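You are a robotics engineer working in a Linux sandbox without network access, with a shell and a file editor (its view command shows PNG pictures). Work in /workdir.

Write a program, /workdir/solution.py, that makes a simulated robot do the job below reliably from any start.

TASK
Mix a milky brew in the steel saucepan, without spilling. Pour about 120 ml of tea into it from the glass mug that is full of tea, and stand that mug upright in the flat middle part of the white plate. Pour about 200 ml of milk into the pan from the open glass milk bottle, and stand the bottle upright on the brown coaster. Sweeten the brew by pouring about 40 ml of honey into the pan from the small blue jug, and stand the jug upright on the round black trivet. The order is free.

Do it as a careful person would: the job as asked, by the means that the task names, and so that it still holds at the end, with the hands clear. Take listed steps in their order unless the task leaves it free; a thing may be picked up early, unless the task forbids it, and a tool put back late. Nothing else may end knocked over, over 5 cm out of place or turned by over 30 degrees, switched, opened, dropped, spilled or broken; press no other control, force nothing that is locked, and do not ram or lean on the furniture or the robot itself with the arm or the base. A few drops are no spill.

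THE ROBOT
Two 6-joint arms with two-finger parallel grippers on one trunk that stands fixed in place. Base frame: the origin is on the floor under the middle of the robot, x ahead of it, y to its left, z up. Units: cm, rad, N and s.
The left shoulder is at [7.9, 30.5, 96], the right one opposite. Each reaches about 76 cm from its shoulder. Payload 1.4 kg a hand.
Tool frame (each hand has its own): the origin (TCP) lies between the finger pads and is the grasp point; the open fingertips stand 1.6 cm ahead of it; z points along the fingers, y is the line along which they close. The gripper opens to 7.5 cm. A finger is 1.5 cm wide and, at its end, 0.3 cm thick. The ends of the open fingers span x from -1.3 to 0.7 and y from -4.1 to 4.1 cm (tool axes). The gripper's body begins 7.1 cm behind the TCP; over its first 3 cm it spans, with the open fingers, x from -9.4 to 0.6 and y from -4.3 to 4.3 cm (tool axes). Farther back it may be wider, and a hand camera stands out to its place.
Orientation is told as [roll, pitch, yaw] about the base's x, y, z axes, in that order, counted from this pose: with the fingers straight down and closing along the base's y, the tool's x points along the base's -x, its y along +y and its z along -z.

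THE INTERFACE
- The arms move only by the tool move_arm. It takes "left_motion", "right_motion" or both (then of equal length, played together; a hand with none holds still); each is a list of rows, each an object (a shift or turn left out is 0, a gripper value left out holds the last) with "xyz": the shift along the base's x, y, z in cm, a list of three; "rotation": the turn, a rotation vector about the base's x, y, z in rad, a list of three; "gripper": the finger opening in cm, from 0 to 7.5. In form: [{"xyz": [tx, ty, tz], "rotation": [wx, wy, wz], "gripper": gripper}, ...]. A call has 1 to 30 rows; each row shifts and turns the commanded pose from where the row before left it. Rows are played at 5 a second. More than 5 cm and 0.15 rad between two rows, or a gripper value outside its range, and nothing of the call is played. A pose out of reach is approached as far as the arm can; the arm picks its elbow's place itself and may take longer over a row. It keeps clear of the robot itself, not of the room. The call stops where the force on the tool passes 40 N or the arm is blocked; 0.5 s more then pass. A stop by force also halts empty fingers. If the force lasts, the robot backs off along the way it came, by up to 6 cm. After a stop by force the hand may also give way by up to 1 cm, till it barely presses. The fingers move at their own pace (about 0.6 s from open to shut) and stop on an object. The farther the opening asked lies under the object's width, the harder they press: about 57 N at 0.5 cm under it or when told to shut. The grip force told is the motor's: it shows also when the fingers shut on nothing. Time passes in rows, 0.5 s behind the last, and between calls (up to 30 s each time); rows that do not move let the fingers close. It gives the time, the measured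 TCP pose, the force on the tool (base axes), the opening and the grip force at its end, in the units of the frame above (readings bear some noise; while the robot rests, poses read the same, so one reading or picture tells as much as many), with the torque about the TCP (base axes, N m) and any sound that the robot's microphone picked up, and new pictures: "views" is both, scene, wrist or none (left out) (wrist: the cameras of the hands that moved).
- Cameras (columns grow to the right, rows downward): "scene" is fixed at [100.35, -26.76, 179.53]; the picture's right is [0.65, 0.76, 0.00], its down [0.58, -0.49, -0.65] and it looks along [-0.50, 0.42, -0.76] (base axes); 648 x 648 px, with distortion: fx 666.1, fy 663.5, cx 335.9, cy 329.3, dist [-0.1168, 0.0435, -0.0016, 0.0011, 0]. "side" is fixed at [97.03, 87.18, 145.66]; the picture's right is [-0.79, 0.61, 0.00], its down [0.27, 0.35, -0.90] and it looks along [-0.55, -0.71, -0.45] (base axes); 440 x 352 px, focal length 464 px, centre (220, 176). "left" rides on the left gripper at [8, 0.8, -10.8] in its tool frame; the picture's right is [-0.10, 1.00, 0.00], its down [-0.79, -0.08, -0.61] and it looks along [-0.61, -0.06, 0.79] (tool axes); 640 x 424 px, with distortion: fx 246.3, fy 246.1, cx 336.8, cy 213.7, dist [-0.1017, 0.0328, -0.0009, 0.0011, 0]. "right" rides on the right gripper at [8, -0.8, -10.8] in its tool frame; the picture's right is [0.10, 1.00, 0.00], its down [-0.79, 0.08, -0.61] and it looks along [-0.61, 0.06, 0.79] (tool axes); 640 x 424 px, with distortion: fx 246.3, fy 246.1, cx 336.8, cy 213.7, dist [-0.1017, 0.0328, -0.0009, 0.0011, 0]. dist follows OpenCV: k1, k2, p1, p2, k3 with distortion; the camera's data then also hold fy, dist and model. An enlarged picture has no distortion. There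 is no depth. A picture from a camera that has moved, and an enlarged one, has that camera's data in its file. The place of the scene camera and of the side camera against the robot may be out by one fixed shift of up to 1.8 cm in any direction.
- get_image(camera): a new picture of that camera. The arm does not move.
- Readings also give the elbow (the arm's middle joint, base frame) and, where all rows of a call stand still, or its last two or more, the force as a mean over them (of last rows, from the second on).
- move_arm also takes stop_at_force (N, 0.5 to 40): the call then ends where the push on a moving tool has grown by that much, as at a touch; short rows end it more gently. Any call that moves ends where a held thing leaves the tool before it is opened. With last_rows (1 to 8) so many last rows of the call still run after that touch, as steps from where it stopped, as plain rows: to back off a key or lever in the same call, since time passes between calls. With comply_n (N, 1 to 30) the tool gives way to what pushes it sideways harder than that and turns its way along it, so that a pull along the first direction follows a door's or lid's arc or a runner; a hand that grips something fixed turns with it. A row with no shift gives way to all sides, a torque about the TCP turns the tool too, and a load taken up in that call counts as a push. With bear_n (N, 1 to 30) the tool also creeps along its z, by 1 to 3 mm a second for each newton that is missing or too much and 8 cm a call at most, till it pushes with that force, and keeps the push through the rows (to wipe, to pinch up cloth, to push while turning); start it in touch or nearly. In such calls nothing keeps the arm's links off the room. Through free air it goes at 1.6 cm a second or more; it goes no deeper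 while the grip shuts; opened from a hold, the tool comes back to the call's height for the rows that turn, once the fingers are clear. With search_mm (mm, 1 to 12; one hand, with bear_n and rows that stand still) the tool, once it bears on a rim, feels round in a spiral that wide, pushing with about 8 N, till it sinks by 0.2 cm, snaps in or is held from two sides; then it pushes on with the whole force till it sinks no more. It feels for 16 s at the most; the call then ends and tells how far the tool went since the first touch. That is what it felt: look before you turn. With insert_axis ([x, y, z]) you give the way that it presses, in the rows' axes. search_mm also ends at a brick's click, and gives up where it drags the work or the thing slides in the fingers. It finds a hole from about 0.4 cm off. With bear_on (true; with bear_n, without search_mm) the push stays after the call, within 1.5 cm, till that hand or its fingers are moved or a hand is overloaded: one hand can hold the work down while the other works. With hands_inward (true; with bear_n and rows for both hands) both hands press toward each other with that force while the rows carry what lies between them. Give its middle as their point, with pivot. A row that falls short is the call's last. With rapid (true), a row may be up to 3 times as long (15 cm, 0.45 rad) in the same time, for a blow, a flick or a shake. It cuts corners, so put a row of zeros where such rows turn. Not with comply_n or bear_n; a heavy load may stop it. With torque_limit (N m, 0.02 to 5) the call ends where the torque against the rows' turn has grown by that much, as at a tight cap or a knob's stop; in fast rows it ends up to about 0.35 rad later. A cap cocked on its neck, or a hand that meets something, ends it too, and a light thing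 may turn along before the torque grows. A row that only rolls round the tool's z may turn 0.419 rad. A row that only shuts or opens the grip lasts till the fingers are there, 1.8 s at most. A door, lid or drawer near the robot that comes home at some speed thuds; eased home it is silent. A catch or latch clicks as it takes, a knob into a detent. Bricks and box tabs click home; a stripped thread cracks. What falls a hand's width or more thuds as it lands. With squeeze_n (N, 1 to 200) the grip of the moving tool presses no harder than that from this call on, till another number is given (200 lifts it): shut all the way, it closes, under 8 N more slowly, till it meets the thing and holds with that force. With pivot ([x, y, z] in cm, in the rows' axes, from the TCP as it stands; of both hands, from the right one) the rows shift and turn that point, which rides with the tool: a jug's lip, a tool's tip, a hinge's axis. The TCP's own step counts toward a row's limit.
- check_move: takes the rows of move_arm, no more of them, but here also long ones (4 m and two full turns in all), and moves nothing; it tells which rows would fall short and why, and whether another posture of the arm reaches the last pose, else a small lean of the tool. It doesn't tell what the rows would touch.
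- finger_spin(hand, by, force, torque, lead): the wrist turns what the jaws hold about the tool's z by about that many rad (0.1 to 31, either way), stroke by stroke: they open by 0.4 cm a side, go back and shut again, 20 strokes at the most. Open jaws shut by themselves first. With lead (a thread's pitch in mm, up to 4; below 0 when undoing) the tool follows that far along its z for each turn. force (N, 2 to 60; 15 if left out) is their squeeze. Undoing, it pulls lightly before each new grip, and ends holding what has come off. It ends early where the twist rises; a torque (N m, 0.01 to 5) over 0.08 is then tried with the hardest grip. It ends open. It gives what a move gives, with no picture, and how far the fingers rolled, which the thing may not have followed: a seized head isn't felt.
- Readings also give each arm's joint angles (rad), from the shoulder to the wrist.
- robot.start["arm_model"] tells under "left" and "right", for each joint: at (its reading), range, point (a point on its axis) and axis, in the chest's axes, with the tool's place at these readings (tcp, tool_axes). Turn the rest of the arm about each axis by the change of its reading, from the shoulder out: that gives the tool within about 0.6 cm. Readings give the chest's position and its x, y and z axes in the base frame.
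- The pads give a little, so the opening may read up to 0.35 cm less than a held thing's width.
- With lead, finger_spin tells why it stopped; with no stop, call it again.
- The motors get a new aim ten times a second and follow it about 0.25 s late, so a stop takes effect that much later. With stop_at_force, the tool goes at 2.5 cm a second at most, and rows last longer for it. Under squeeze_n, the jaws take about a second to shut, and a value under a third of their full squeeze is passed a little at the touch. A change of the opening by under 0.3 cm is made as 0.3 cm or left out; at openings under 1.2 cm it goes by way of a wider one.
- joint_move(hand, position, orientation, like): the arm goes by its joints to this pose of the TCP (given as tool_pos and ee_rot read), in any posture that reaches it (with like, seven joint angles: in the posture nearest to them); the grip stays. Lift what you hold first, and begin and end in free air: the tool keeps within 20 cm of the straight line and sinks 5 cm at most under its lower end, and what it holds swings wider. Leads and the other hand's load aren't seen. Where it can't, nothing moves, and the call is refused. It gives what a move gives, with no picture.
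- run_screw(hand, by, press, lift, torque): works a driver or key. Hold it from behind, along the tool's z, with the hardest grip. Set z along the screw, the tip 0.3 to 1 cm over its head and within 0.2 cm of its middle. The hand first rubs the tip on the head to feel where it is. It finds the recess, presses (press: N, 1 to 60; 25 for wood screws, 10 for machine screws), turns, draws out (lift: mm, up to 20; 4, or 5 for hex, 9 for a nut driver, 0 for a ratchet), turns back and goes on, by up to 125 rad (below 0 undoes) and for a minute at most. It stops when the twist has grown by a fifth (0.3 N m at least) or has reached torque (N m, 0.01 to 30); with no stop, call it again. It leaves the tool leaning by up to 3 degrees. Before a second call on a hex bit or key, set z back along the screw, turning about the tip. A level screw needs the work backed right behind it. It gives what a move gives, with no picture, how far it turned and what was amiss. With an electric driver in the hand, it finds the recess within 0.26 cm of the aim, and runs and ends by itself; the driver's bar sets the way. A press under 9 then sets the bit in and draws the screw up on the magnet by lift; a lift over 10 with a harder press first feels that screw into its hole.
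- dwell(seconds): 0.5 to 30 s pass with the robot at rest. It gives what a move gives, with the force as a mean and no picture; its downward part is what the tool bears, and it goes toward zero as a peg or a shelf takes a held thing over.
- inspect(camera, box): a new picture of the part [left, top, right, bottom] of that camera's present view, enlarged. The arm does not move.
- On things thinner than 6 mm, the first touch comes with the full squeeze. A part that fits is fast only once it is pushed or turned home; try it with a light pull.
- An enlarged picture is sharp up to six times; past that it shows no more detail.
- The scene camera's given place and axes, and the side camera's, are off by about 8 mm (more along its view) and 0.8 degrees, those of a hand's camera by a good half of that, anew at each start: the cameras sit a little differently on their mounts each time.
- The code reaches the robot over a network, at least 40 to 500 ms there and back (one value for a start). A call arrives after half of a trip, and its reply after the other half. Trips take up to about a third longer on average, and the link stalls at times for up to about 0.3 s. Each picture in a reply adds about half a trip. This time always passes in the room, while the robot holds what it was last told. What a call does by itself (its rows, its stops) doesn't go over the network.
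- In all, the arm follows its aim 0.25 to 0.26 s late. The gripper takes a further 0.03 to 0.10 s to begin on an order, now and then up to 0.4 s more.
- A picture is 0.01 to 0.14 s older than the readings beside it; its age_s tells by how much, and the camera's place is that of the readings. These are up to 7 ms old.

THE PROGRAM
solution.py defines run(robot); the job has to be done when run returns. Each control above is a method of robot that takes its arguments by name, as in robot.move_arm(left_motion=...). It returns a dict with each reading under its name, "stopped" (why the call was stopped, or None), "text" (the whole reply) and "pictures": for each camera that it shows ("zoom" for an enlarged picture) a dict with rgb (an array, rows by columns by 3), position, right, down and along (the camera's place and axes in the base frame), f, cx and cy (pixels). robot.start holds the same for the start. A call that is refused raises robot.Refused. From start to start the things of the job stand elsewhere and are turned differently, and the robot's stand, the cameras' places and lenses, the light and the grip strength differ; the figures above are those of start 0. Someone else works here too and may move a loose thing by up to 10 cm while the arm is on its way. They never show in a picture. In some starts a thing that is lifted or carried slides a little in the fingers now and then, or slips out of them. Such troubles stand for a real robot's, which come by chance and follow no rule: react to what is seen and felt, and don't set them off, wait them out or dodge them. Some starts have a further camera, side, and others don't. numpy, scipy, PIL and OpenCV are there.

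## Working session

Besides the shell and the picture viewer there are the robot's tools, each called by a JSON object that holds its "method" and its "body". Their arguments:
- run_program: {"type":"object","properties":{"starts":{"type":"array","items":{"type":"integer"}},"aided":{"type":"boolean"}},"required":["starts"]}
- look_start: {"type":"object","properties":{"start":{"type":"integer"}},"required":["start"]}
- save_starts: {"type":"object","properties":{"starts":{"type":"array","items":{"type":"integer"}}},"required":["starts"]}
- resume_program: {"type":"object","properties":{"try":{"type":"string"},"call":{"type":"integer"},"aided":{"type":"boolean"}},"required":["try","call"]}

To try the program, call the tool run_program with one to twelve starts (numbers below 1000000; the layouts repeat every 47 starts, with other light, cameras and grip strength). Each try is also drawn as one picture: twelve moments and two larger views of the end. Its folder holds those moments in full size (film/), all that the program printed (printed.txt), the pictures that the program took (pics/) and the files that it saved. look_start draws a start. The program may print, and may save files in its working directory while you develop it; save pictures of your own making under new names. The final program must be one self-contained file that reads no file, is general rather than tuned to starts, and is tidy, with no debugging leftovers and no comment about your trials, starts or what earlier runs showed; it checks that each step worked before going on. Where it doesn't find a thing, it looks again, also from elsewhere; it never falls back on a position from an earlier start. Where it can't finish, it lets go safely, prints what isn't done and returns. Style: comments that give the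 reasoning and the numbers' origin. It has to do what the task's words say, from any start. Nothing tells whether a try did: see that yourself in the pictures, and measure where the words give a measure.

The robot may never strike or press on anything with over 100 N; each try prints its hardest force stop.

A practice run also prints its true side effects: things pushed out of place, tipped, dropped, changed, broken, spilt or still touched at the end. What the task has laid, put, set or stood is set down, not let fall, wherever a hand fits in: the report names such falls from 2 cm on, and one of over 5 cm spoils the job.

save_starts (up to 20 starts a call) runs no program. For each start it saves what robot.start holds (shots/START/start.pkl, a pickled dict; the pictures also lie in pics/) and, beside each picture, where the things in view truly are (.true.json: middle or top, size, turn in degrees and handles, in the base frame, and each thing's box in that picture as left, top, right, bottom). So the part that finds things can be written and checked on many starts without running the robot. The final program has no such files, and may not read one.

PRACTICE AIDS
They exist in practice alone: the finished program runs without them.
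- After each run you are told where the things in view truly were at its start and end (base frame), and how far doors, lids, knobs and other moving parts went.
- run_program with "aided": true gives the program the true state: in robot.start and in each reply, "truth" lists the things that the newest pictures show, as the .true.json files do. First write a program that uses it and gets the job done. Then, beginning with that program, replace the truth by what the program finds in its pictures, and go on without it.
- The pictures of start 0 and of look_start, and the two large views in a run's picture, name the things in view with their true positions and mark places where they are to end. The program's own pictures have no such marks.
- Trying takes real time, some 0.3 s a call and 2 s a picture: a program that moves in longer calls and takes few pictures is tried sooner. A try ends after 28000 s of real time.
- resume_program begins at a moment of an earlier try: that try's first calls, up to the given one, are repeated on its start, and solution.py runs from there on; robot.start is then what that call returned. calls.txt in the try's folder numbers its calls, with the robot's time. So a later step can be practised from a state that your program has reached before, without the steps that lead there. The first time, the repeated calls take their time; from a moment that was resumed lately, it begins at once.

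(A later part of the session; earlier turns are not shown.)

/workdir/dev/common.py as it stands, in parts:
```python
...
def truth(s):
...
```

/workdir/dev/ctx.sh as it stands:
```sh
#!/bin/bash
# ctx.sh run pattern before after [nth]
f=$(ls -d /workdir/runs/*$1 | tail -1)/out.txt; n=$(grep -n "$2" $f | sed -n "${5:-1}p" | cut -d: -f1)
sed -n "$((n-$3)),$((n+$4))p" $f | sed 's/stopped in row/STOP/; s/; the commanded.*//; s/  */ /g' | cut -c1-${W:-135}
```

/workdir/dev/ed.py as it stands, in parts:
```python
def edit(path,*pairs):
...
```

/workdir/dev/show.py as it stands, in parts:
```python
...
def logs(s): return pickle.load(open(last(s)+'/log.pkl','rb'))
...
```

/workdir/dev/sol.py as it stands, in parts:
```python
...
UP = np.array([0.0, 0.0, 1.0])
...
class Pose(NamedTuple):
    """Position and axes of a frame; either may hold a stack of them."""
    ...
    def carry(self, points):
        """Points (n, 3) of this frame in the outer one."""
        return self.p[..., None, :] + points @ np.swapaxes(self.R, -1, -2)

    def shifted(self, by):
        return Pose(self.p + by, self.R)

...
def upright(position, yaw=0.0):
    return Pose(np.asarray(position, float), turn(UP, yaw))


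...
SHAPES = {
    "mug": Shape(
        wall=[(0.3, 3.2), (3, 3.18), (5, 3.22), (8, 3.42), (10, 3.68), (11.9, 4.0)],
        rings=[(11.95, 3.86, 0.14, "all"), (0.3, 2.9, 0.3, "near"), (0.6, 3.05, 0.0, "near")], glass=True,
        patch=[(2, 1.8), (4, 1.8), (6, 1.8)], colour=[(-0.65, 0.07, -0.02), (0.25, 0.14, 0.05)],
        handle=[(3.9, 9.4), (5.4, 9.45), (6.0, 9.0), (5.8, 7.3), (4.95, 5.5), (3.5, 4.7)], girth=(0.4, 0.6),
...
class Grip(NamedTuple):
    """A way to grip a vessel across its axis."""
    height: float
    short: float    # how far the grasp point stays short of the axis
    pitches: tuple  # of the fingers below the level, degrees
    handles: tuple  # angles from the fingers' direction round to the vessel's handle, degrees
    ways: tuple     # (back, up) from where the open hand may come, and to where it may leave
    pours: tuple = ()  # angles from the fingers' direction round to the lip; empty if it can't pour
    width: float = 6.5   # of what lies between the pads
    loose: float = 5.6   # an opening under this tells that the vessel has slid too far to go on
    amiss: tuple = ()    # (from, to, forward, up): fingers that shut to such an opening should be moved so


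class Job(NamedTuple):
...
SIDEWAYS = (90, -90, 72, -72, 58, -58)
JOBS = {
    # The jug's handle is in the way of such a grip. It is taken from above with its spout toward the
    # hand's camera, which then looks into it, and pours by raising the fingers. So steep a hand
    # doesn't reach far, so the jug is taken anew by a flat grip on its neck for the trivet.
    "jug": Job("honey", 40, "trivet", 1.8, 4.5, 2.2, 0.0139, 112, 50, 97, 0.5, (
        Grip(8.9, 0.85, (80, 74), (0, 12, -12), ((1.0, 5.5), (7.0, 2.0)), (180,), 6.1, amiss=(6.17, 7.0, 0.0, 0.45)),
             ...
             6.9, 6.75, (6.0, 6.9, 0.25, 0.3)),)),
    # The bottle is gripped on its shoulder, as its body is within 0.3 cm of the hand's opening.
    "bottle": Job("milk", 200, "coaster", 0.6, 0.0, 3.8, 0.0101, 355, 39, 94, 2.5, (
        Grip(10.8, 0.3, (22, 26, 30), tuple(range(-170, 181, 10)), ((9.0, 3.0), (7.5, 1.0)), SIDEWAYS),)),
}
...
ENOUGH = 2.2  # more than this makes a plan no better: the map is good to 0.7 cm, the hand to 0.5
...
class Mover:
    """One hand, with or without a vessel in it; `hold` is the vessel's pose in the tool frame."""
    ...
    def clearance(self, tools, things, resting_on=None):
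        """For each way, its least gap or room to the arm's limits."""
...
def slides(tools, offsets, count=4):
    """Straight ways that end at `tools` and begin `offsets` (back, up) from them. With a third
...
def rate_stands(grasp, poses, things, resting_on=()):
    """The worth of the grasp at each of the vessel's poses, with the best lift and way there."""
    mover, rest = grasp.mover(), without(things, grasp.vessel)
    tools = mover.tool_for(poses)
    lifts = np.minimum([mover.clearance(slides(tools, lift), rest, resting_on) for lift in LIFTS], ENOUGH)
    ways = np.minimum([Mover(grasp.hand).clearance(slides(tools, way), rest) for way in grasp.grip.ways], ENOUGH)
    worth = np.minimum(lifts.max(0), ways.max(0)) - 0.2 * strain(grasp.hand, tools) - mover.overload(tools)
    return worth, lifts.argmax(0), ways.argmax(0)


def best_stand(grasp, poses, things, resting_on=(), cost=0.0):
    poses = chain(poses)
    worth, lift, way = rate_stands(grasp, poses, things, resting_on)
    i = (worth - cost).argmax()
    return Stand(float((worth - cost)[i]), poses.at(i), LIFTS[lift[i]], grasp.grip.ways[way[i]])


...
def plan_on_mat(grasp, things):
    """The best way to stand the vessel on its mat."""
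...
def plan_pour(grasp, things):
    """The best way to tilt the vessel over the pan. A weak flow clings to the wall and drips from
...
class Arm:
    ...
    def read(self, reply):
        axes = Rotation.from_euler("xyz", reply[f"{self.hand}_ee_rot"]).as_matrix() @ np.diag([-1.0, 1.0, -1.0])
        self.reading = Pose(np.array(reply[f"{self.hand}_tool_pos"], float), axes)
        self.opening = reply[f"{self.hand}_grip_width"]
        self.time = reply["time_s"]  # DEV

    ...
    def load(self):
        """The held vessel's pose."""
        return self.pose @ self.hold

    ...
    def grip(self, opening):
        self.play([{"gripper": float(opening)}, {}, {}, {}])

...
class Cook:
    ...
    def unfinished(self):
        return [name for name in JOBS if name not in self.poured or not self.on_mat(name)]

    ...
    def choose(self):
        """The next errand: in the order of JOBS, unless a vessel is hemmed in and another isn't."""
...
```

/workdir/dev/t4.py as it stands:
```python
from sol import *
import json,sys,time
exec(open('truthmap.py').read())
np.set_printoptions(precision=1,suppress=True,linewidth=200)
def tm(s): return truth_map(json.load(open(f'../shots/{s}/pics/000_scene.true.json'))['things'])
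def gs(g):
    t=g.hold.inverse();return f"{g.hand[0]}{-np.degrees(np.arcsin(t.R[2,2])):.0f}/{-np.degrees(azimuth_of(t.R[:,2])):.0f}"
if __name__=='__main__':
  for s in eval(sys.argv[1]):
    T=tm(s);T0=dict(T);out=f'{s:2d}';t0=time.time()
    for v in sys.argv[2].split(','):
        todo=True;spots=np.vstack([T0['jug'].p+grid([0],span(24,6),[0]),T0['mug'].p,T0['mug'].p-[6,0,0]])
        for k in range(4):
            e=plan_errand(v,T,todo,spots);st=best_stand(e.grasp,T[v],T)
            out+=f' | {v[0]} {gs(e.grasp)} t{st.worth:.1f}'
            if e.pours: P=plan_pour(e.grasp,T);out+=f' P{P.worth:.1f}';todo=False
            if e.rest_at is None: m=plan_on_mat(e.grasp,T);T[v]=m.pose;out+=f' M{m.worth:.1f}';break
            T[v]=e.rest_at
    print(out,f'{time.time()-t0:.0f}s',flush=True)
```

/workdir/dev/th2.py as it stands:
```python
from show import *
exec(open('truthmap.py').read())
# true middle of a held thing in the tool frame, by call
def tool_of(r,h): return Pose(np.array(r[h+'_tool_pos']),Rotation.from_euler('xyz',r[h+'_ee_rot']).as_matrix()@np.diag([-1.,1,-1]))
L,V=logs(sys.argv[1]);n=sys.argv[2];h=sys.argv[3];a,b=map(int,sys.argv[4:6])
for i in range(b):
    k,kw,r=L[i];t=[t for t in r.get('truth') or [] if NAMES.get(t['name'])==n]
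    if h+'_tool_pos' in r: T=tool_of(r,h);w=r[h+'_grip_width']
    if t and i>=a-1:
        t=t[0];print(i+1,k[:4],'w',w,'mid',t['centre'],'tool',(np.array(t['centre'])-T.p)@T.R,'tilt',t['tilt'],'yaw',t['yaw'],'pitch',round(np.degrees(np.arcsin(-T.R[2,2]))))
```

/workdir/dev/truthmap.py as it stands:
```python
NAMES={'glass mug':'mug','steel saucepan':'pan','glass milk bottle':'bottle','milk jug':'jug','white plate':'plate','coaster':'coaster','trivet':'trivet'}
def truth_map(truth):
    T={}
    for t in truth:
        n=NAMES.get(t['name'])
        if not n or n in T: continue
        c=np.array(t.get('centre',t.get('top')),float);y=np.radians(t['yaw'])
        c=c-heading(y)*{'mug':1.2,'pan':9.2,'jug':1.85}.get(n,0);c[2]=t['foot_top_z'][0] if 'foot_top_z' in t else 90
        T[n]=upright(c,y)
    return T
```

```bash
cd /workdir/dev; export OMP_NUM_THREADS=1 OPENBLAS_NUM_THREADS=1; W=150 ./ctx.sh 028_start15 "^Trouble" 22 1 2; echo; W=150 ./ctx.sh 028_start15 "^Trouble" 6 1 1; cat ../shots/0/pics/000_scene.true.json | python3 -c "
import json,sys
d=json.load(sys.stdin)
for t in (d if isinstance(d,list) else d.get('things',d)): print(t)" | cut -c1-330
```

```text
shut bottle 6.45
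hold bottle [-0.03 -0.11 -0.16] [ 0.38 -0.2 -0.14] [0.65 0.48] 6.45
 #343 t=516.8 left n=12 [ 54.68 48.93 101.17] F [ 0.3 -0.5 -6.3] w 6.45 50.8 
 #344 t=519.2 left n=9 [ 54.71 48.94 104.79] F [-2.6 -0.3 -9.2] w 6.45 51.4 
hold bottle [-0.03 -0.11 -0.16] [ 0.38 -0.2 -0.14] [0.65 0.59] 6.45
hold bottle [-0.03 -0.11 -0.16] [ 0.38 -0.2 -0.14] [0.65 0.59] 6.45
pour bottle 1.54
travel (-0.3, 2.8, 4.6) 2
 #347 t=521.7 left n=6 [ 54.57 48.91 109.39] F [ -8.8 -1.9 -12.2] w 6.45 50.7 
 #349 t=526.4 left n=19 [ 57.19 27.04 115.85] F [ 6.9 -2.4 -0.9] w 6.45 51.5 
doubt pan scene 0.67 [-0. 0.02 0. ] 0.89
 found (array([0.01, 0.04, 0. ]), -2) 0.71
 #353 t=529.1 left n=4 [ 56.99 26.7 115.87] F [-11. 3.2 -17. ] w 6.45 51.6 
hold bottle [ 0.03 -0.04 -0.18] [ 0.17 -0.17 0.24] [0.6 0.53] 6.45
load scene [-1.91 -2.33 0. ] [-0.52 -2.3 ] [-0.01 -0.47] 0.57
 #356 t=531.8 left n=8 [ 58.94 29.1 116.18] F [ -5.6 0.1 -12. ] w 6.45 50.6 
hold bottle [ 0.03 -0.04 -0.18] [ 0.17 -0.17 0.24] [0.57 0.57] 6.45
gauge bottle 355 328 [0.84 0.23]
 #359 t=537.8 left n=18 [ 58.53 22.76 108.95] F [ 7.1 0.7 -1.8] w 5.52 47.6 
 #360 t=539.2 left n=4 [ 58.17 22.63 109.52] F [ 6.7 1.1 -5.7] w 5.52 47.2 
hold bottle [ 0.03 -0.04 -0.18] [ 0.17 -0.17 0.24] [0.29 0.14] 5.52
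 #362 t=543.6 left n=19 [ 59.31 27.92 121.31] F [ 0.3 -0.4 0.4] w 0.0 38.0 STOP 16 (left hand): the held thing left the tool
Trouble: the bottle slipped out of the left hand
 #363 t=545.4 left n=4 [ 59.35 27.9 121.13] F [-1.4 -0.1 -2.6] w 7.5 0.2 

 #293 t=435.9 left n=4 [ 55.52 48.12 101.18] F [-0.7 -0.2 0.8] w 7.5 0.0 
 #294 t=437.5 left n=4 [ 55.53 48.16 101.21] F [0.9 1. 0.6] w 6.47 50.9 
shut bottle 6.47
hold bottle [-0.07 0.02 -0.07] [ 0.39 -0.54 0.12] [0.55 0.45] 6.47
 #296 t=440.5 left n=11 [ 55.63 48.23 101.53] F [ 2.1 1.8 -5.8] w 6.45 50.8 
 #297 t=443.1 left n=9 [ 56.16 48.11 106.47] F [-1.1 -0.8 -0.1] w 3.67 51.6 STOP 9 (left hand): the held thing left the tool
Trouble: the bottle slipped out of the left hand
 #298 t=444.6 left n=4 [ 56.23 48.15 106.53] F [2.9 1.9 1.5] w 7.48 0.0 
{'name': 'glass mug', 'centre': [51.1, 5.9, 96.1], 'size': [10.4, 8.0, 12.1], 'yaw': -135.0, 'tilt': 0, 'foot_top_z': [90.0, 102.1], 'box': [247, 343, 316, 426]}
{'name': 'steel saucepan', 'centre': [57.0, 16.0, 96.2], 'size': [37.2, 18.8, 12.4], 'yaw': -90.0, 'tilt': 0, 'foot_top_z': [90.0, 102.4], 'handles': [[57.0, 5.0, 100.8]], 'box': [256, 293, 461, 425]}
{'name': 'white plate', 'top': [44.9, -16.2, 90.8], 'size': [10.0, 10.0], 'yaw': -97.0}
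{'name': 'glass milk bottle', 'centre': [61.6, 47.4, 99.4], 'size': [7.2, 7.2, 18.8], 'yaw': 92.0, 'tilt': 0, 'foot_top_z': [90.0, 108.8], 'box': [484, 234, 537, 334]}
{'name': 'coaster', 'top': [46.0, 52.7, 90.6], 'size': [8.0, 8.0], 'yaw': -179.0}
{'name': 'milk jug', 'centre': [40.3, 22.8, 95.0], 'size': [11.5, 7.5, 10.0], 'yaw': 63.0, 'tilt': 0, 'foot_top_z': [90.0, 100.0], 'handles': [[42.8, 27.6, 96.4]], 'box': [289, 269, 355, 333]}
{'name': 'trivet', 'top': [70.0, 2.0, 91.8], 'size': [11.6, 11.6], 'yaw': -90.0}
{'name': 'teaspoon', 'centre': [45.0, -40.0, 90.7], 'size': [14.0, 2.9, 1.4], 'yaw': 0.0, 'tilt': 0, 'foot_top_z': [90.0, 91.4], 'handles': [[43.1, -40.0, 90.7]], 'box': [-8, 525, 29, 592]}
{'name': 'white plate', 'centre': [44.9, -16.2, 91.0], 'size': [20.0, 20.0, 1.9], 'yaw': -97.0, 'tilt': 0, 'foot_top_z': [90.0, 91.9], 'box': [79, 400, 212, 518]}
{'name': 'coaster', 'centre': [46.0, 52.7, 90.3], 'size': [10.0, 10.0, 0.6], 'yaw': -179.0, 'tilt': 0, 'foot_top_z': [90.0, 90.6], 'box': [433, 242, 485, 279]}
{'name': 'tea cupboard drawer', 'centre': [59.2, -37.5, 77.9], 'handles': [[34.7, -37.5, 79.7]], 'moves': 'slides', 'axis': [-1.0, 0.0, 0.0], 'now': 0.0, 'shut_open': [0.0, 47.5]}
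{'name': 'top drawer unit drawer', 'centre': [59.1, 25.0, 77.9], 'handles': [[34.7, 25.0, 79.7]], 'moves': 'slides', 'axis': [-1.0, 0.0, 0.0], 'now': 0.0, 'shut_open': [0.0, 47.5]}
{'name': 'tea strainer', 'centre': [66.5, -25.0, 92.4], 'size': [18.4, 6.5, 4.7], 'yaw': 82.0, 'tilt': 0, 'foot_top_z': [90.0, 94.7], 'handles': [[65.9, -29.0, 91.4]], 'box': [107, 551, 235, 649]}
{'name': 'second drawer unit drawer', 'centre': [59.1, 25.0, 63.5], 'handles': [[34.7, 25.0, 65.3]], 'moves': 'slides', 'axis': [-1.0, 0.0, 0.0], 'now': 0.0, 'shut_open': [0.0, 47.5]}
{'name': 'ginger slice', 'centre': [69.8, -49.2, 91.7], 'size': [3.1, 2.6, 0.4], 'yaw': -90.0, 'tilt': 0, 'foot_top_z': [91.5, 91.9]}
{'name': 'ginger slice', 'centre': [68.2, -53.7, 91.7], 'size': [3.4, 2.3, 0.3], 'yaw': -43.0, 'tilt': 0, 'foot_top_z': [91.5, 91.8]}
```

```bash
cd /workdir/dev; export OMP_NUM_THREADS=1 OPENBLAS_NUM_THREADS=1; python3 th2.py 028_start15 bottle left 340 368; python3 th2.py 028_start14 bottle left 395 440 | head -40; python3 show.py 028_start15 "?" | tr -d "'" | grep -o "([0-9]*, hold, bottle)" | tr '\n' ' '
```

```text
340 move w 7.48 mid [54.4, 48.6, 99.4] tool [ 1.44 -0.15  0.51] tilt 0 yaw -163.0 pitch 32
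341 move w 6.45 mid [54.4, 48.6, 99.4] tool [ 1.44 -0.15  0.47] tilt 0 yaw -163.0 pitch 32
342 get_ w 6.45 mid [54.4, 48.6, 99.4] tool [ 1.44 -0.15  0.47] tilt 0 yaw -163.0 pitch 32
343 move w 6.45 mid [54.4, 48.6, 99.4] tool [ 1.73 -0.01  0.57] tilt 0 yaw -163.0 pitch 32
344 move w 6.45 mid [54.5, 48.7, 103.0] tool [ 1.69 -0.01  0.68] tilt 0 yaw -163.0 pitch 32
345 get_ w 6.45 mid [54.5, 48.7, 103.0] tool [ 1.69 -0.01  0.68] tilt 0 yaw -163.0 pitch 32
346 get_ w 6.45 mid [54.5, 48.7, 103.0] tool [ 1.69 -0.01  0.68] tilt 0 yaw -163.0 pitch 32
347 move w 6.45 mid [54.3, 48.6, 107.7] tool [1.66 0.01 0.53] tilt 1 yaw -163.0 pitch 31
348 get_ w 6.45 mid [54.3, 48.6, 107.7] tool [1.66 0.01 0.53] tilt 1 yaw -163.0 pitch 31
349 move w 6.45 mid [56.8, 26.9, 114.2] tool [ 1.62 -0.03  0.52] tilt 1 yaw 164.0 pitch 32
350 get_ w 6.45 mid [56.8, 26.9, 114.2] tool [ 1.62 -0.03  0.52] tilt 1 yaw 164.0 pitch 32
351 insp w 6.45 mid [56.8, 26.9, 114.2] tool [ 1.62 -0.03  0.52] tilt 1 yaw 164.0 pitch 32
352 get_ w 6.45 mid [56.8, 26.9, 114.2] tool [ 1.62 -0.03  0.52] tilt 1 yaw 164.0 pitch 32
353 move w 6.45 mid [56.6, 26.6, 114.3] tool [1.54 0.   0.5 ] tilt 1 yaw 164.0 pitch 32
354 get_ w 6.45 mid [56.6, 26.6, 114.3] tool [1.54 0.   0.5 ] tilt 1 yaw 164.0 pitch 32
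355 insp w 6.45 mid [56.6, 26.6, 114.3] tool [1.54 0.   0.5 ] tilt 1 yaw 164.0 pitch 32
356 move w 6.45 mid [58.5, 28.7, 114.5] tool [ 1.71 -0.26  0.41] tilt 1 yaw 164.0 pitch 32
357 dwel w 6.45 mid [58.5, 28.7, 114.5] tool [ 1.72 -0.27  0.41] tilt 1 yaw 164.0 pitch 32
358 get_ w 6.45 mid [58.5, 28.7, 114.5] tool [ 1.72 -0.27  0.41] tilt 1 yaw 164.0 pitch 32
359 move w 5.52 mid [57.6, 19.8, 107.7] tool [2.96 0.28 1.54] tilt 62 yaw 174.0 pitch 35
360 move w 5.52 mid [57.3, 19.8, 108.3] tool [2.79 0.34 1.53] tilt 64 yaw 174.0 pitch 34
361 get_ w 5.52 mid [57.3, 19.8, 108.3] tool [2.79 0.34 1.53] tilt 64 yaw 174.0 pitch 34
362 move w 0.0 mid [59.5, 27.9, 99.9] tool [18.52  4.52  9.75] tilt 0 yaw 167.0 pitch 27
363 move w 7.5 mid [59.5, 27.9, 99.9] tool [18.35  4.48  9.7 ] tilt 0 yaw 167.0 pitch 27
364 move w 7.5 mid [59.5, 27.9, 99.9] tool [17.1   4.6  18.53] tilt 0 yaw 167.0 pitch 27
365 move w 7.5 mid [59.5, 27.9, 99.9] tool [-13.51   2.78  27.42] tilt 0 yaw 167.0 pitch 54
366 move w 7.5 mid [59.5, 27.9, 99.9] tool [  9.66 -51.35   2.08] tilt 0 yaw 167.0 pitch 88
367 insp w 7.5 mid [59.5, 27.9, 99.9] tool [  9.66 -51.35   2.08] tilt 0 yaw 167.0 pitch 88
368 insp w 7.5 mid [59.5, 27.9, 99.9] tool [  9.66 -51.35   2.08] tilt 0 yaw 167.0 pitch 88
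395 get_ w 5.78 mid [58.0, 26.7, 114.2] tool [ 3.25 -0.33  1.33] tilt 2 yaw 9.0 pitch 22
396 move w 5.16 mid [44.1, 49.1, 102.1] tool [ 4.55 -0.44  1.29] tilt 3 yaw 36.0 pitch 23
397 get_ w 5.16 mid [44.1, 49.1, 102.1] tool [ 4.55 -0.44  1.29] tilt 3 yaw 36.0 pitch 23
398 move w 5.16 mid [43.9, 49.1, 102.3] tool [ 4.56 -0.42  1.3 ] tilt 3 yaw 37.0 pitch 22
399 get_ w 5.16 mid [43.9, 49.1, 102.3] tool [ 4.56 -0.42  1.3 ] tilt 3 yaw 37.0 pitch 22
400 insp w 5.16 mid [43.9, 49.1, 102.3] tool [ 4.56 -0.42  1.3 ] tilt 3 yaw 37.0 pitch 22
401 insp w 5.16 mid [43.9, 49.1, 102.3] tool [ 4.56 -0.42  1.3 ] tilt 3 yaw 37.0 pitch 22
402 move w 4.86 mid [43.8, 45.6, 101.5] tool [ 4.87 -0.17  1.35] tilt 4 yaw 34.0 pitch 23
403 move w 4.86 mid [44.4, 45.6, 100.1] tool [ 4.92 -0.31  1.27] tilt 4 yaw 35.0 pitch 21
404 move w 4.86 mid [44.3, 45.7, 100.1] tool [ 4.88 -0.16  1.25] tilt 4 yaw 35.0 pitch 20
405 move w 4.86 mid [44.3, 45.7, 100.1] tool [ 4.83 -0.27  1.22] tilt 4 yaw 35.0 pitch 20
406 move w 4.86 mid [44.3, 45.6, 100.1] tool [ 4.79 -0.28  1.2 ] tilt 4 yaw 35.0 pitch 20
407 move w 4.86 mid [44.3, 45.7, 100.1] tool [ 4.76 -0.28  1.13] tilt 4 yaw 36.0 pitch 19
408 move w 4.83 mid [44.3, 46.0, 100.0] tool [ 4.66 -0.16  0.88] tilt 2 yaw 37.0 pitch 18
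409 move w 4.83 mid [44.3, 46.0, 100.0] tool [ 5.02 -0.33  0.69] tilt 1 yaw 37.0 pitch 17
410 move w 7.51 mid [44.5, 46.2, 100.0] tool [ 4.96 -0.43  0.94] tilt 0 yaw 37.0 pitch 17
411 move w 7.51 mid [44.5, 46.2, 100.0] tool [ 3.91 -0.52 10.29] tilt 0 yaw 37.0 pitch 18
412 move w 7.51 mid [44.5, 46.2, 100.0] tool [-1.26 18.23 19.58] tilt 0 yaw 37.0 pitch 54
413 move w 7.51 mid [44.5, 46.2, 100.0] tool [ -5.39 -33.91  -0.72] tilt 0 yaw 37.0 pitch 87
414 insp w 7.51 mid [44.5, 46.2, 100.0] tool [ -5.39 -33.91  -0.72] tilt 0 yaw 37.0 pitch 87
415 get_ w 7.51 mid [44.5, 46.2, 100.0] tool [ -5.39 -33.91  -0.72] tilt 0 yaw 37.0 pitch 87
416 insp w 7.51 mid [44.5, 46.2, 100.0] tool [ -5.39 -33.91  -0.72] tilt 0 yaw 37.0 pitch 87
417 insp w 7.51 mid [44.5, 46.2, 100.0] tool [ -5.39 -33.91  -0.72] tilt 0 yaw 37.0 pitch 87
418 move w 7.51 mid [44.5, 46.2, 100.0] tool [-1.88 18.4  19.29] tilt 0 yaw 37.0 pitch 56
419 move w 7.51 mid [44.5, 46.2, 100.0] tool [ 0.28 -2.18  8.41] tilt 0 yaw 37.0 pitch 33
420 get_ w 7.51 mid [44.5, 46.2, 100.0] tool [ 0.28 -2.18  8.41] tilt 0 yaw 37.0 pitch 33
421 insp w 7.51 mid [44.5, 46.2, 100.0] tool [ 0.28 -2.18  8.41] tilt 0 yaw 37.0 pitch 33
422 insp w 7.51 mid [44.5, 46.2, 100.0] tool [ 0.28 -2.18  8.41] tilt 0 yaw 37.0 pitch 33
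423 insp w 7.51 mid [44.5, 46.2, 100.0] tool [ 0.28 -2.18  8.41] tilt 0 yaw 37.0 pitch 33
424 insp w 7.51 mid [44.5, 46.2, 100.0] tool [ 0.28 -2.18  8.41] tilt 0 yaw 37.0 pitch 33
425 insp w 7.51 mid [44.5, 46.2, 100.0] tool [ 0.28 -2.18  8.41] tilt 0 yaw 37.0 pitch 33
426 insp w 7.51 mid [44.5, 46.2, 100.0] tool [ 0.28 -2.18  8.41] tilt 0 yaw 37.0 pitch 33
427 insp w 7.51 mid [44.5, 46.2, 100.0] tool [ 0.28 -2.18  8.41] tilt 0 yaw 37.0 pitch 33
428 move w 7.51 mid [44.5, 46.2, 100.0] tool [-1.33 18.13 19.67] tilt 0 yaw 37.0 pitch 55
429 move w 7.51 mid [44.5, 46.2, 100.0] tool [ -5.44 -33.9   -0.65] tilt 0 yaw 37.0 pitch 87
430 insp w 7.51 mid [44.5, 46.2, 100.0] tool [ -5.44 -33.9   -0.65] tilt 0 yaw 37.0 pitch 87
431 get_ w 7.51 mid [44.5, 46.2, 100.0] tool [ -5.44 -33.9   -0.65] tilt 0 yaw 37.0 pitch 87
432 insp w 7.51 mid [44.5, 46.2, 100.0] tool [ -5.44 -33.9   -0.65] tilt 0 yaw 37.0 pitch 87
433 insp w 7.51 mid [44.5, 46.2, 100.0] tool [ -5.44 -33.9   -0.65] tilt 0 yaw 37.0 pitch 87
434 move w 7.51 mid [44.5, 46.2, 100.0] tool [-1.72 18.29 19.4 ] tilt 0 yaw 37.0 pitch 55
(77, hold, bottle) (85, hold, bottle) (86, hold, bottle) (87, hold, bottle) (89, hold, bottle) (91, hold, bottle) (93, hold, bottle) 
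```

```bash
cd /workdir/dev; export OMP_NUM_THREADS=1 OPENBLAS_NUM_THREADS=1; cat > ht.py <<'E'
from show import *
exec(open('truthmap.py').read())
def tool_of(r,h): return Pose(np.array(r[h+'_tool_pos']),Rotation.from_euler('xyz',r[h+'_ee_rot']).as_matrix()@np.diag([-1.,1,-1]))
# tracked hold against the true one (change since the grip), tool frame
n=sys.argv[2]
for s in sys.argv[1].split(','):
    L,V=logs(s);base=None;print(s)
    for j,d in enumerate(V):
        if d['tag']!='hold' or d['name']!=n: continue
        i=d['call']-1
        while 'left_tool_pos' not in L[i][2] or L[i][0] not in('move_arm',): i-=1
        h='left' if 'left_motion' in L[i][1] else 'right';T=tool_of(L[i][2],h)
        t=[t for t in L[d['call']-1][2].get('truth') or [] if NAMES.get(t['name'])==n]
        if not t: continue
        t=t[0];true=(np.array(t['centre'])-T.p)@T.R
        tool=Pose(*d['tool']);load=Pose(*d['pose']);c=load.carry(np.array([[{'mug':1.2,'jug':1.85}.get(n,0),0,SHAPES[n].height/2]]))[0];est=(c-tool.p)@tool.R
        if L[i][1][h+'_motion'][0].get('gripper')==0: base=true,est;print(' shut')
        print(' ',j,'#',d['call'],'w',d['w'],'true',true-base[0],'est',est-base[1],'tilt',t['tilt'],round(np.degrees(np.arccos(min(1,load.R[2,2])))))
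E
python3 ht.py 028_start8,028_start14,028_start16,028_start1 bottle
```

```text
028_start8
 shut
  71 # 271 w 6.61 true [0. 0. 0.] est [0. 0. 0.] tilt 0 1
  72 # 274 w 6.38 true [ 0.67 -0.17  0.18] est [0.53 0.03 0.33] tilt 4 2
  73 # 275 w 6.38 true [ 0.67 -0.17  0.18] est [0.53 0.03 0.33] tilt 4 2
  74 # 281 w 6.38 true [ 0.71 -0.13  0.18] est [0.53 0.03 0.33] tilt 1 0
  76 # 285 w 6.38 true [ 0.64 -0.16  0.15] est [0.53 0.03 0.33] tilt 1 0
  78 # 289 w 6.15 true [ 1.44 -0.77  1.51] est [ 1.12 -0.    0.26] tilt 67 68
  79 # 295 w 6.15 true [ 1.15 -0.29  0.4 ] est [ 1.02 -0.04  0.87] tilt 1 1
  80 # 300 w 6.15 true [ 1.1  -0.27  0.55] est [0.95 0.03 0.78] tilt 2 0
  83 # 305 w 6.15 true [ 1.13 -0.08  0.52] est [0.95 0.03 0.78] tilt 1 1
  85 # 309 w 6.15 true [ 1.14 -0.95  1.84] est [0.95 0.03 0.78] tilt 70 72
  86 # 316 w 5.92 true [ 1.44 -0.18  0.5 ] est [1.31 0.02 0.79] tilt 3 2
  88 # 320 w 5.54 true [ 2.02 -1.1   2.  ] est [ 2.01 -0.08  0.73] tilt 69 71
  89 # 323 w 5.34 true [ 2.3  -0.41  0.63] est [2.23 0.02 0.71] tilt 2 1
  90 # 331 w 5.13 true [ 2.76 -0.33 -0.08] est [ 2.64 -0.04 -0.12] tilt 6 11
 shut
  99 # 371 w 6.89 true [0. 0. 0.] est [0. 0. 0.] tilt 0 0
  100 # 374 w 6.89 true [ 0.22  0.15 -0.03] est [-0.8   0.06 -0.1 ] tilt 2 2
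  101 # 375 w 6.89 true [ 0.22  0.15 -0.03] est [-0.8   0.06 -0.1 ] tilt 2 2
  102 # 381 w 6.7 true [ 0.75  0.15 -0.14] est [-0.62 -0.    0.02] tilt 4 1
  104 # 385 w 6.7 true [ 0.64 -0.12 -0.09] est [-0.62 -0.    0.02] tilt 4 1
  106 # 388 w 6.7 true [ 1.26 -0.5   1.  ] est [-0.48 -0.04  0.02] tilt 68 72
  107 # 394 w 6.7 true [ 0.66 -0.07 -0.09] est [-0.48 -0.04  0.02] tilt 6 0
  109 # 398 w 6.7 true [ 1.24 -0.54  1.05] est [-0.48 -0.04  0.02] tilt 68 72
  110 # 404 w 6.54 true [ 0.89 -0.09 -0.04] est [-0.33 -0.07  0.11] tilt 6 1
  112 # 405 w 6.54 true [ 0.89 -0.09 -0.04] est [-0.33 -0.07  0.11] tilt 6 1
  113 # 412 w 6.54 true [ 1.28 -0.05  1.26] est [-0.33 -0.07  0.11] tilt 4 0
028_start14
 shut
  95 # 363 w 6.48 true [0. 0. 0.] est [0. 0. 0.] tilt 0 0
  96 # 366 w 6.48 true [0.28 0.01 0.02] est [-0. -0.  0.] tilt 1 1
  97 # 367 w 6.48 true [0.28 0.01 0.02] est [-0. -0.  0.] tilt 1 1
  98 # 373 w 6.48 true [0.19 0.03 0.46] est [-0.02  0.08  0.2 ] tilt 3 1
  101 # 378 w 6.48 true [ 0.38 -0.19  0.44] est [-0.02  0.08  0.2 ] tilt 4 2
  103 # 380 w 6.48 true [-0.49 -0.45  0.68] est [ 0.02 -0.06  0.49] tilt 74 72
  104 # 385 w 5.97 true [ 1.3  -0.18  0.39] est [1.01 0.1  0.6 ] tilt 2 1
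  106 # 387 w 5.78 true [ 0.99 -0.49  0.87] est [ 1.55 -0.1   0.74] tilt 72 71
  107 # 394 w 5.78 true [ 1.69 -0.26  0.52] est [ 1.4  -0.02  0.76] tilt 2 1
  109 # 395 w 5.78 true [ 1.69 -0.26  0.52] est [ 1.4  -0.02  0.76] tilt 2 1
  110 # 399 w 5.16 true [ 3.01 -0.35  0.51] est [ 1.4  -0.02  0.76] tilt 3 0
 shut
  140 # 476 w 6.08 true [0. 0. 0.] est [0. 0. 0.] tilt 3 0
  141 # 479 w 6.08 true [ 0.21 -0.1  -0.14] est [-0. -0.  0.] tilt 4 0
  142 # 480 w 6.08 true [ 0.17 -0.18 -0.08] est [-0. -0.  0.] tilt 4 0
  144 # 485 w 6.08 true [0.15 0.04 0.08] est [-0. -0. -0.] tilt 3 0
028_start16
 shut
  91 # 364 w 6.51 true [0. 0. 0.] est [0. 0. 0.] tilt 0 0
 shut
  99 # 404 w 6.41 true [0. 0. 0.] est [0. 0. 0.] tilt 0 1
 shut
  107 # 443 w 6.44 true [0. 0. 0.] est [0. 0. 0.] tilt 0 1
  108 # 446 w 6.44 true [ 0.17 -0.19  0.15] est [-0.  0. -0.] tilt 0 1
  109 # 447 w 6.44 true [ 0.17 -0.19  0.15] est [-0.  0. -0.] tilt 0 1
  111 # 456 w 6.24 true [ 0.65 -0.08  0.18] est [0.41 0.01 0.29] tilt 1 1
  113 # 460 w 6.24 true [ 0.48 -0.32  0.26] est [0.41 0.01 0.29] tilt 1 1
  115 # 463 w 6.17 true [ 0.4  -0.38  0.37] est [0.41 0.01 0.29] tilt 65 72
  116 # 469 w 5.89 true [ 1.16 -0.3   0.61] est [0.41 0.01 0.29] tilt 10 0
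  118 # 473 w 5.89 true [ 0.88 -0.35  0.56] est [0.41 0.01 0.29] tilt 63 72
  119 # 480 w 5.89 true [ 1.15 -0.31  0.64] est [0.41 0.01 0.29] tilt 10 0
  121 # 484 w 5.89 true [ 0.88 -0.34  0.46] est [0.41 0.01 0.29] tilt 63 72
  122 # 490 w 5.17 true [ 2.12 -0.35  0.68] est [0.41 0.01 0.29] tilt 10 0
028_start1
 shut
  95 # 327 w 6.44 true [0. 0. 0.] est [0. 0. 0.] tilt 0 0
  96 # 330 w 6.44 true [0.3  0.03 0.04] est [ 0.02 -0.1  -0.05] tilt 2 1
  97 # 331 w 6.44 true [0.3  0.03 0.04] est [ 0.02 -0.1  -0.05] tilt 2 1
  99 # 338 w 6.44 true [ 0.2  -0.12 -0.09] est [ 0.02 -0.1  -0.05] tilt 1 0
  101 # 342 w 6.44 true [ 0.29 -0.38 -0.16] est [ 0.02 -0.1  -0.05] tilt 1 1
  103 # 345 w 6.37 true [0.3  0.49 0.72] est [ 0.14 -0.04  0.6 ] tilt 62 65
  104 # 350 w 6.05 true [ 0.67 -0.22  0.61] est [ 0.68 -0.15  1.04] tilt 6 1
  105 # 351 w 6.05 true [ 0.67 -0.22  0.61] est [ 0.68 -0.15  1.04] tilt 6 1
  106 # 352 w 6.05 true [ 0.67 -0.22  0.61] est [ 0.68 -0.15  1.04] tilt 6 1
  107 # 359 w 6.03 true [ 0.8  -0.05  0.69] est [ 0.68 -0.15  1.04] tilt 4 0
 shut
  114 # 385 w 6.41 true [0. 0. 0.] est [0. 0. 0.] tilt 0 0
  115 # 388 w 6.41 true [0.22 0.12 0.07] est [-0.  0.  0.] tilt 2 1
  116 # 389 w 6.41 true [0.22 0.12 0.07] est [-0.  0.  0.] tilt 2 1
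  118 # 396 w 6.41 true [0.09 0.04 0.27] est [-0.  0. -0.] tilt 1 0
  120 # 400 w 6.41 true [ 0.05 -0.17  0.51] est [-0.  0. -0.] tilt 2 1
  122 # 403 w 6.35 true [-0.28 -0.19  0.15] est [-0.01 -0.09  0.42] tilt 66 68
```

```bash
cd /workdir/dev; export OMP_NUM_THREADS=1 OPENBLAS_NUM_THREADS=1; cat t22.py; cat ed.py; rm -rf src_028; cp -r ../src src_028
```

```text
from sol import *
from t4 import tm as truth
import sys,time,builtins
np.set_printoptions(precision=1,suppress=True,linewidth=200)
import sol
sol.print=lambda *a,**k:None
def rt(m,a,b,T):
    legs,safe=m.route(a,b,T);return m.dev
def sim(s):
    C=Cook.__new__(Cook);C.things=T=dict(truth(s));C.first_places=dict(T);C.poured=set();C.failures=[];out=[];t0=time.time();worst=9
    for _ in range(10):
        e=C.choose()
        if e is None: break
        g=e.grasp;n=g.vessel;h=g.hand;m=g.mover();st=best_stand(g,T[n],T,[JOBS[n].mat]);goal=m.tool_for(st.pose)
        rooms=[rt(Mover(h),lookout(h),slides(goal,st.way).at(0),T)]
        at=slides(goal,st.lift).at(0);del T[n]
        if e.pours:
            P=plan_pour(g,T);to=m.tool_for(P.vessel_at(P.tilts[0]));rooms.append(rt(m,at,to,T));at=to;C.poured.add(n)
        st=plan_on_mat(g,T) if e.rest_at is None else best_stand(g,e.rest_at,T);goal=m.tool_for(st.pose)
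        rooms.append(rt(m,at,slides(goal,st.lift).at(0),T));T[n]=st.pose
        rooms.append(rt(Mover(h),slides(goal,st.way).at(0),lookout(h),T))
        out.append(f"{n[0]}{h[0].upper()}{'p' if e.pours else ''}{'' if e.rest_at is None else '>'} {e.tightest():.1f}"+''.join(f' {i}{r}' for i,r in enumerate(rooms) if r[0]>0.6))
    print(s,' | '.join(out),C.unfinished() or '',f'{time.time()-t0:.0f}s',flush=True)
for s in eval(sys.argv[1]): sim(s)
def edit(path,*pairs):
    path='/workdir/src/'+path if '/' not in path else path
    s=open(path).read()
    for p in pairs:
        if len(p)==2:
            assert s.count(p[0])==1,(path,p[0],s.count(p[0]));s=s.replace(*p)
        else:
            a=s.index(p[0]);b=s.index(p[1],a) if p[1] else len(s);s=s[:a]+p[2]+s[b:]
    open(path,'w').write(s)
```

```bash
cd /workdir/dev; export OMP_NUM_THREADS=1 OPENBLAS_NUM_THREADS=1; python3 - <<'E'
from ed import edit
edit('c_shapes.py',
("""should be moved so
""","""should be moved so
    drop: float = 0.0    # the way in ends with so many cm straight down
"""),
("    # The bottle is gripped on its shoulder, as","    \"bottle\": Job","""    # The bottle would slide and swing in a grip on its tapering shoulder, so it is held by its body, at
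    # its centre of gravity. That is within 0.3 cm of the hand's opening: the fingers come down over the taper.
"""),
("Grip(10.8, 0.3, (22, 26, 30), tuple(range(-170, 181, 10)), ((9.0, 3.0), (7.5, 1.0)), SIDEWAYS),)),",
 "Grip(7.0, 0.3, (22, 26, 30), tuple(range(-170, 181, 10)), ((9.0, 3.0), (7.5, 1.0)), SIDEWAYS, 7.1, 6.7, drop=3.8),)),"))
edit('e_plan.py',
("""    ways = np.minimum([Mover(grasp.hand).clearance(slides(tools, way), rest) for way in grasp.grip.ways], ENOUGH)
""","""    above = tools.shifted(grasp.grip.drop * UP)
    ways = np.minimum([Mover(grasp.hand).clearance(slides(above, way), rest) for way in grasp.grip.ways], ENOUGH)
"""))
E
./build.sh spy.py p11.py
cat > t29.py <<'E'
from sol import *
from t4 import tm as truth
import sys,time,sol
sol.print=lambda *a,**k:None
def sim(s,H):
    job=JOBS['bottle'];JOBS['bottle']=job._replace(grips=(job.grips[0]._replace(height=H,drop=10.8-H),))
    C=Cook.__new__(Cook);C.things=T=dict(truth(s));C.first_places=dict(T);C.poured={'jug','mug'};C.failures=[];out=[]
    for n in('jug','mug'): T[n]=upright(T[JOBS[n].mat].p+JOBS[n].seat*UP,np.pi)
    for _ in range(4):
        e=C.choose()
        if e is None: break
        g=e.grasp;n=g.vessel;h=g.hand;a=best_stand(g,T[n],T,[JOBS[n].mat]).worth;del T[n];p=9
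        if e.pours: p=plan_pour(g,T).worth;C.poured.add(n)
        st=plan_on_mat(g,T) if e.rest_at is None else best_stand(g,e.rest_at,T);T[n]=st.pose
        out.append(f"{h[0].upper()}{'p' if e.pours else ''}{'' if e.rest_at is None else '>'}{np.degrees(np.arcsin(-g.hold.R[2,2])):.0f} {a:.1f} {p:.1f} {st.worth:.1f}")
    return ' | '.join(out)+str(C.unfinished() or '')
for s in eval(sys.argv[1]): print(s,'  ##  '.join(sim(s,H) for H in eval(sys.argv[2])),flush=True)
E
python3 t29.py "range(0,47,2)" "[7,8]" > /tmp/a.txt & python3 t29.py "range(1,47,2)" "[7,8]" > /tmp/b.txt; wait; sort -n /tmp/a.txt /tmp/b.txt
```

```text
0 Lp30 2.1 1.5 2.1  ##  Lp30 2.1 1.5 2.1
1 Lp26 2.1 1.3 2.1  ##  Lp26 2.1 1.3 2.1
2 Lp30 1.9 1.5 2.1  ##  Lp30 1.9 1.5 2.1
3 Lp30 2.0 1.7 2.1  ##  Lp30 2.0 1.6 2.1
4 Lp30 2.0 1.2 2.1  ##  Lp26 2.0 1.2 2.1
5 Lp30 2.1 1.5 2.1  ##  Lp30 2.1 1.5 2.1
6 Lp30 2.1 1.5 2.1  ##  Lp30 2.1 1.5 2.1
7 Lp30 2.1 1.5 2.1  ##  Lp30 2.1 1.5 2.1
8 Rp>26 2.1 1.3 2.0 | L30 2.1 9.0 2.1  ##  Rp>26 2.1 1.3 2.0 | L30 2.1 9.0 2.1
9 Lp30 2.1 1.5 2.1  ##  Lp30 2.1 1.5 2.1
10 Lp30 2.1 1.5 2.1  ##  Lp30 2.1 1.5 2.1
11 Lp22 2.0 1.3 2.1  ##  Lp26 2.0 1.2 2.1
12 Lp30 1.9 1.3 2.1  ##  Lp26 1.7 1.2 2.1
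13 Lp30 1.5 1.5 2.1  ##  Lp30 1.5 1.5 2.1
14 Lp22 2.1 1.4 2.1  ##  Lp26 2.1 1.0 2.1
15 Lp30 2.0 1.5 2.1  ##  Lp30 2.0 1.5 2.1
16 Lp30 2.1 1.4 2.1  ##  Lp30 2.1 1.5 2.1
17 L>22 1.9 9.0 2.1 | Rp30 2.1 1.3 2.1  ##  L>22 1.9 9.0 2.1 | Rp30 2.1 1.3 2.0
18 Lp22 2.0 1.4 2.1  ##  Lp30 2.1 1.0 2.1
19 Lp30 2.1 1.5 2.1  ##  Lp30 2.1 1.5 2.1
20 Lp30 2.1 1.5 2.1  ##  Lp30 2.1 1.5 2.1
21 Lp22 2.0 1.2 2.1  ##  Lp22 2.0 1.2 2.1
22 Lp30 2.1 1.5 2.1  ##  Lp30 2.1 1.5 2.1
23 Lp26 2.1 1.3 2.1  ##  Lp26 2.1 1.3 2.1
24 Lp30 2.0 1.5 2.1  ##  Lp30 2.1 1.5 2.1
25 Lp22 1.8 0.7 2.1  ##  Lp22 1.8 0.6 2.1
26 Lp30 2.1 1.5 2.1  ##  Lp30 2.1 1.5 2.1
27 Lp30 2.1 1.6 2.1  ##  Lp30 2.1 1.5 2.1
28 Rp30 1.6 1.6 2.1  ##  Rp30 1.6 1.6 2.1
29 Lp30 2.1 1.5 2.1  ##  Lp30 2.1 1.5 2.1
30 Lp30 2.1 1.5 2.1  ##  Lp30 2.1 1.5 2.1
31 Lp30 2.1 1.5 2.1  ##  Lp30 2.1 1.5 2.1
32 Lp30 2.1 1.5 2.1  ##  Lp30 2.1 1.5 2.1
33 Lp30 2.1 1.5 2.1  ##  Lp30 2.1 1.5 2.1
34 Lp30 2.0 1.5 2.1  ##  Lp30 2.0 1.5 2.1
35 Lp22 1.9 1.4 2.1  ##  Lp26 1.6 1.2 2.1
36 Lp30 2.1 1.5 2.1  ##  Lp30 2.1 1.5 2.1
37 Lp30 2.1 1.5 2.1  ##  Lp30 2.1 1.5 2.1
38 Lp30 2.1 1.5 2.1  ##  Lp30 2.1 1.5 2.1
39 Rp26 2.1 1.5 2.1  ##  Rp26 2.1 1.5 2.1
40 Lp30 2.1 1.5 2.1  ##  Lp30 2.1 1.5 2.1
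41 Lp30 2.1 1.5 2.1  ##  Lp30 2.1 1.5 2.1
42 Lp30 2.1 1.3 2.1  ##  Lp26 2.1 1.3 2.1
43 Lp30 2.1 1.5 2.1  ##  Lp30 2.1 1.5 2.1
44 Lp30 2.1 1.3 2.1  ##  Lp26 2.0 1.2 2.1
45 Lp22 2.1 1.3 2.1  ##  Lp30 2.0 1.5 2.1
46 L>30 2.1 9.0 2.1 | Rp26 2.1 1.3 2.1  ##  L>30 2.1 9.0 2.1 | Rp26 2.1 1.2 2.1
```

```bash
cd /workdir/dev; cat p12.py; for s in 3 19 13 26 0; do echo "== $s"; grep -v '^   #' ../runs/028_start$s/out.txt | grep -E "^(Trouble|shut|top|gauge|amber)" | cut -c1-110 | tr '\n' '|' | sed 's/  */ /g' | cut -c1-900; echo; done; ls ../runs/028_start3; cat ../runs/028_start3/printed.txt | head
```

```text
CAL=[([30.73, 30.12, 103.29], 'mug'), ([30.46, 29.81, 88.4], 'bottle'), ([29.15, 37.72, 88.42], 'jug'), ([29.28, 37.82, 88.5], 'jug')]
_main=main
def main(robot):
    v=next((v for p,v in CAL if np.abs(np.array(p)-robot.start['left_tool_pos']).max()<0.15),None)
    if v is None: return _main(robot)
    global plan_pour
    real=plan_pour;SHAPES2=SHAPES
    def off(g,T):
        SHAPES['pan2']=SHAPES['pan']
        try: return max((real(g,dict(T,pan2=T['pan'],pan=upright(T['pan'].p+d,0))) for d in ([-10,20,0],[-8,-34,0],[-16,0,0])),key=lambda P:P.worth)
        finally: del SHAPES['pan2']
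    plan_pour=off
    C=Cook(robot);C.unfinished=lambda:[v] if v not in C.poured else []
    C.work();say('CAL',v)
== 3
shut mug 6.86|shut again mug 6.77|gauge mug 205 185 [0.72 0.47]|top mug 63.1 read 63.3|gauge mug 119 127 [0.83 0.47]|top mug 71.2 read 71.3|gauge mug 67 73 [0.92 0.37]|

== 19
shut bottle 6.45|gauge bottle 355 334 [0.8 0.4]|top bottle 87.2 read 86.3|gauge bottle 224 263 [0.81 0.41]|top bottle 94.3 read 94.2|gauge bottle 138 117 [0.67 0.45]|

== 13
shut jug 6.11|shut jug 5.98|amber 57 57.0 0.0|amber 59 58.9 0.0|amber 61 61.2 0.0|amber 63 62.9 0.0|amber 65 64.8 0.0|amber 67 66.9 0.0|amber 69 69.0 0.02|amber 71 71.2 0.34|top jug 89.7 read 90.4|

== 26
shut jug 6.05|amber 57 34.0 0.0|amber 59 57.7 0.0|amber 61 60.9 0.0|amber 63 63.0 0.0|amber 65 65.0 0.0|amber 67 67.1 0.0|amber 69 69.6 0.0|amber 71 71.4 0.71|top jug 88.9 read 89.0|

== 0
shut jug 5.99|Trouble: the jug slipped out of the left hand|shut jug 6.02|amber 57 56.8 0.0|amber 59 58.9 0.0|amber 61 61.0 0.0|amber 63 63.1 0.0|amber 65 65.0 0.0|amber 67 67.0 0.0|amber 69 68.8 0.25|amber 71 70.7 0.54|top jug 88.3 read 88.4|

calls.txt
film
film.png
log.pkl
out.txt
pics
printed.txt
solution.py
mug 185 -> 112 bias 1.9; CAL mug
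```

```bash
cd /workdir/dev; export OMP_NUM_THREADS=1 OPENBLAS_NUM_THREADS=1; python3 show.py 028_start3,028_start15 "gauge mug|home mug" 4 480; python3 ht.py 028_start3 mug; grep -v '^   #' ../runs/028_start3/out.txt | grep -E "^(aim|home|hold|map mug)" | head -12
```

```text
028_start3
 shut
  17 # 64 w 6.77 true [0. 0. 0.] est [0. 0. 0.] tilt 0 0
  18 # 67 w 6.77 true [ 0.18 -0.16  0.11] est [ 0.13 -0.    0.07] tilt 0 0
  19 # 68 w 6.77 true [ 0.18 -0.16  0.11] est [ 0.13 -0.    0.07] tilt 0 0
  20 # 72 w 6.77 true [0.04 0.14 0.14] est [ 0.08 -0.    0.04] tilt 1 1
  22 # 76 w 6.77 true [0.04 0.11 0.16] est [ 0.08 -0.    0.04] tilt 2 1
  24 # 83 w 6.77 true [-0.06  0.08  0.08] est [ 0.05 -0.    0.03] tilt 1 1
  26 # 91 w 6.77 true [0.07 0.12 0.07] est [ 0.05 -0.    0.03] tilt 1 1
  28 # 92 w 6.77 true [0.07 0.12 0.07] est [ 0.05 -0.    0.03] tilt 1 1
  29 # 96 w 6.77 true [-0.03 -0.07  0.03] est [ 0.08 -0.    0.04] tilt 1 0
aim [0.05 0.11 0.3 ] [-0.77 -1.09] 2.1684875290314456 0.72
home [ 0.22 -0.12  0.03] [-0.18 -0.2 ] 0.68
home [-0.02 -0.04  0.06] [-0.14 -0.07] 0.68
home [ 0.27  0.37 -0.05] [-0.   -0.12] 0.71
hold mug -0.51 [0.69 0.59] 6.77
hold mug -0.36 [0.69 0.43] 6.77
hold mug -0.36 [0.7  0.44] 6.77
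hold mug -0.42 [0.62 0.55] 6.77
hold mug -0.42 [0.64 0.45] 6.77
hold mug -0.45 [0.62 0.56] 6.77
hold mug -0.45 [0.57 0.54] 6.77
hold mug -0.45 [0.57 0.53] 6.77
```

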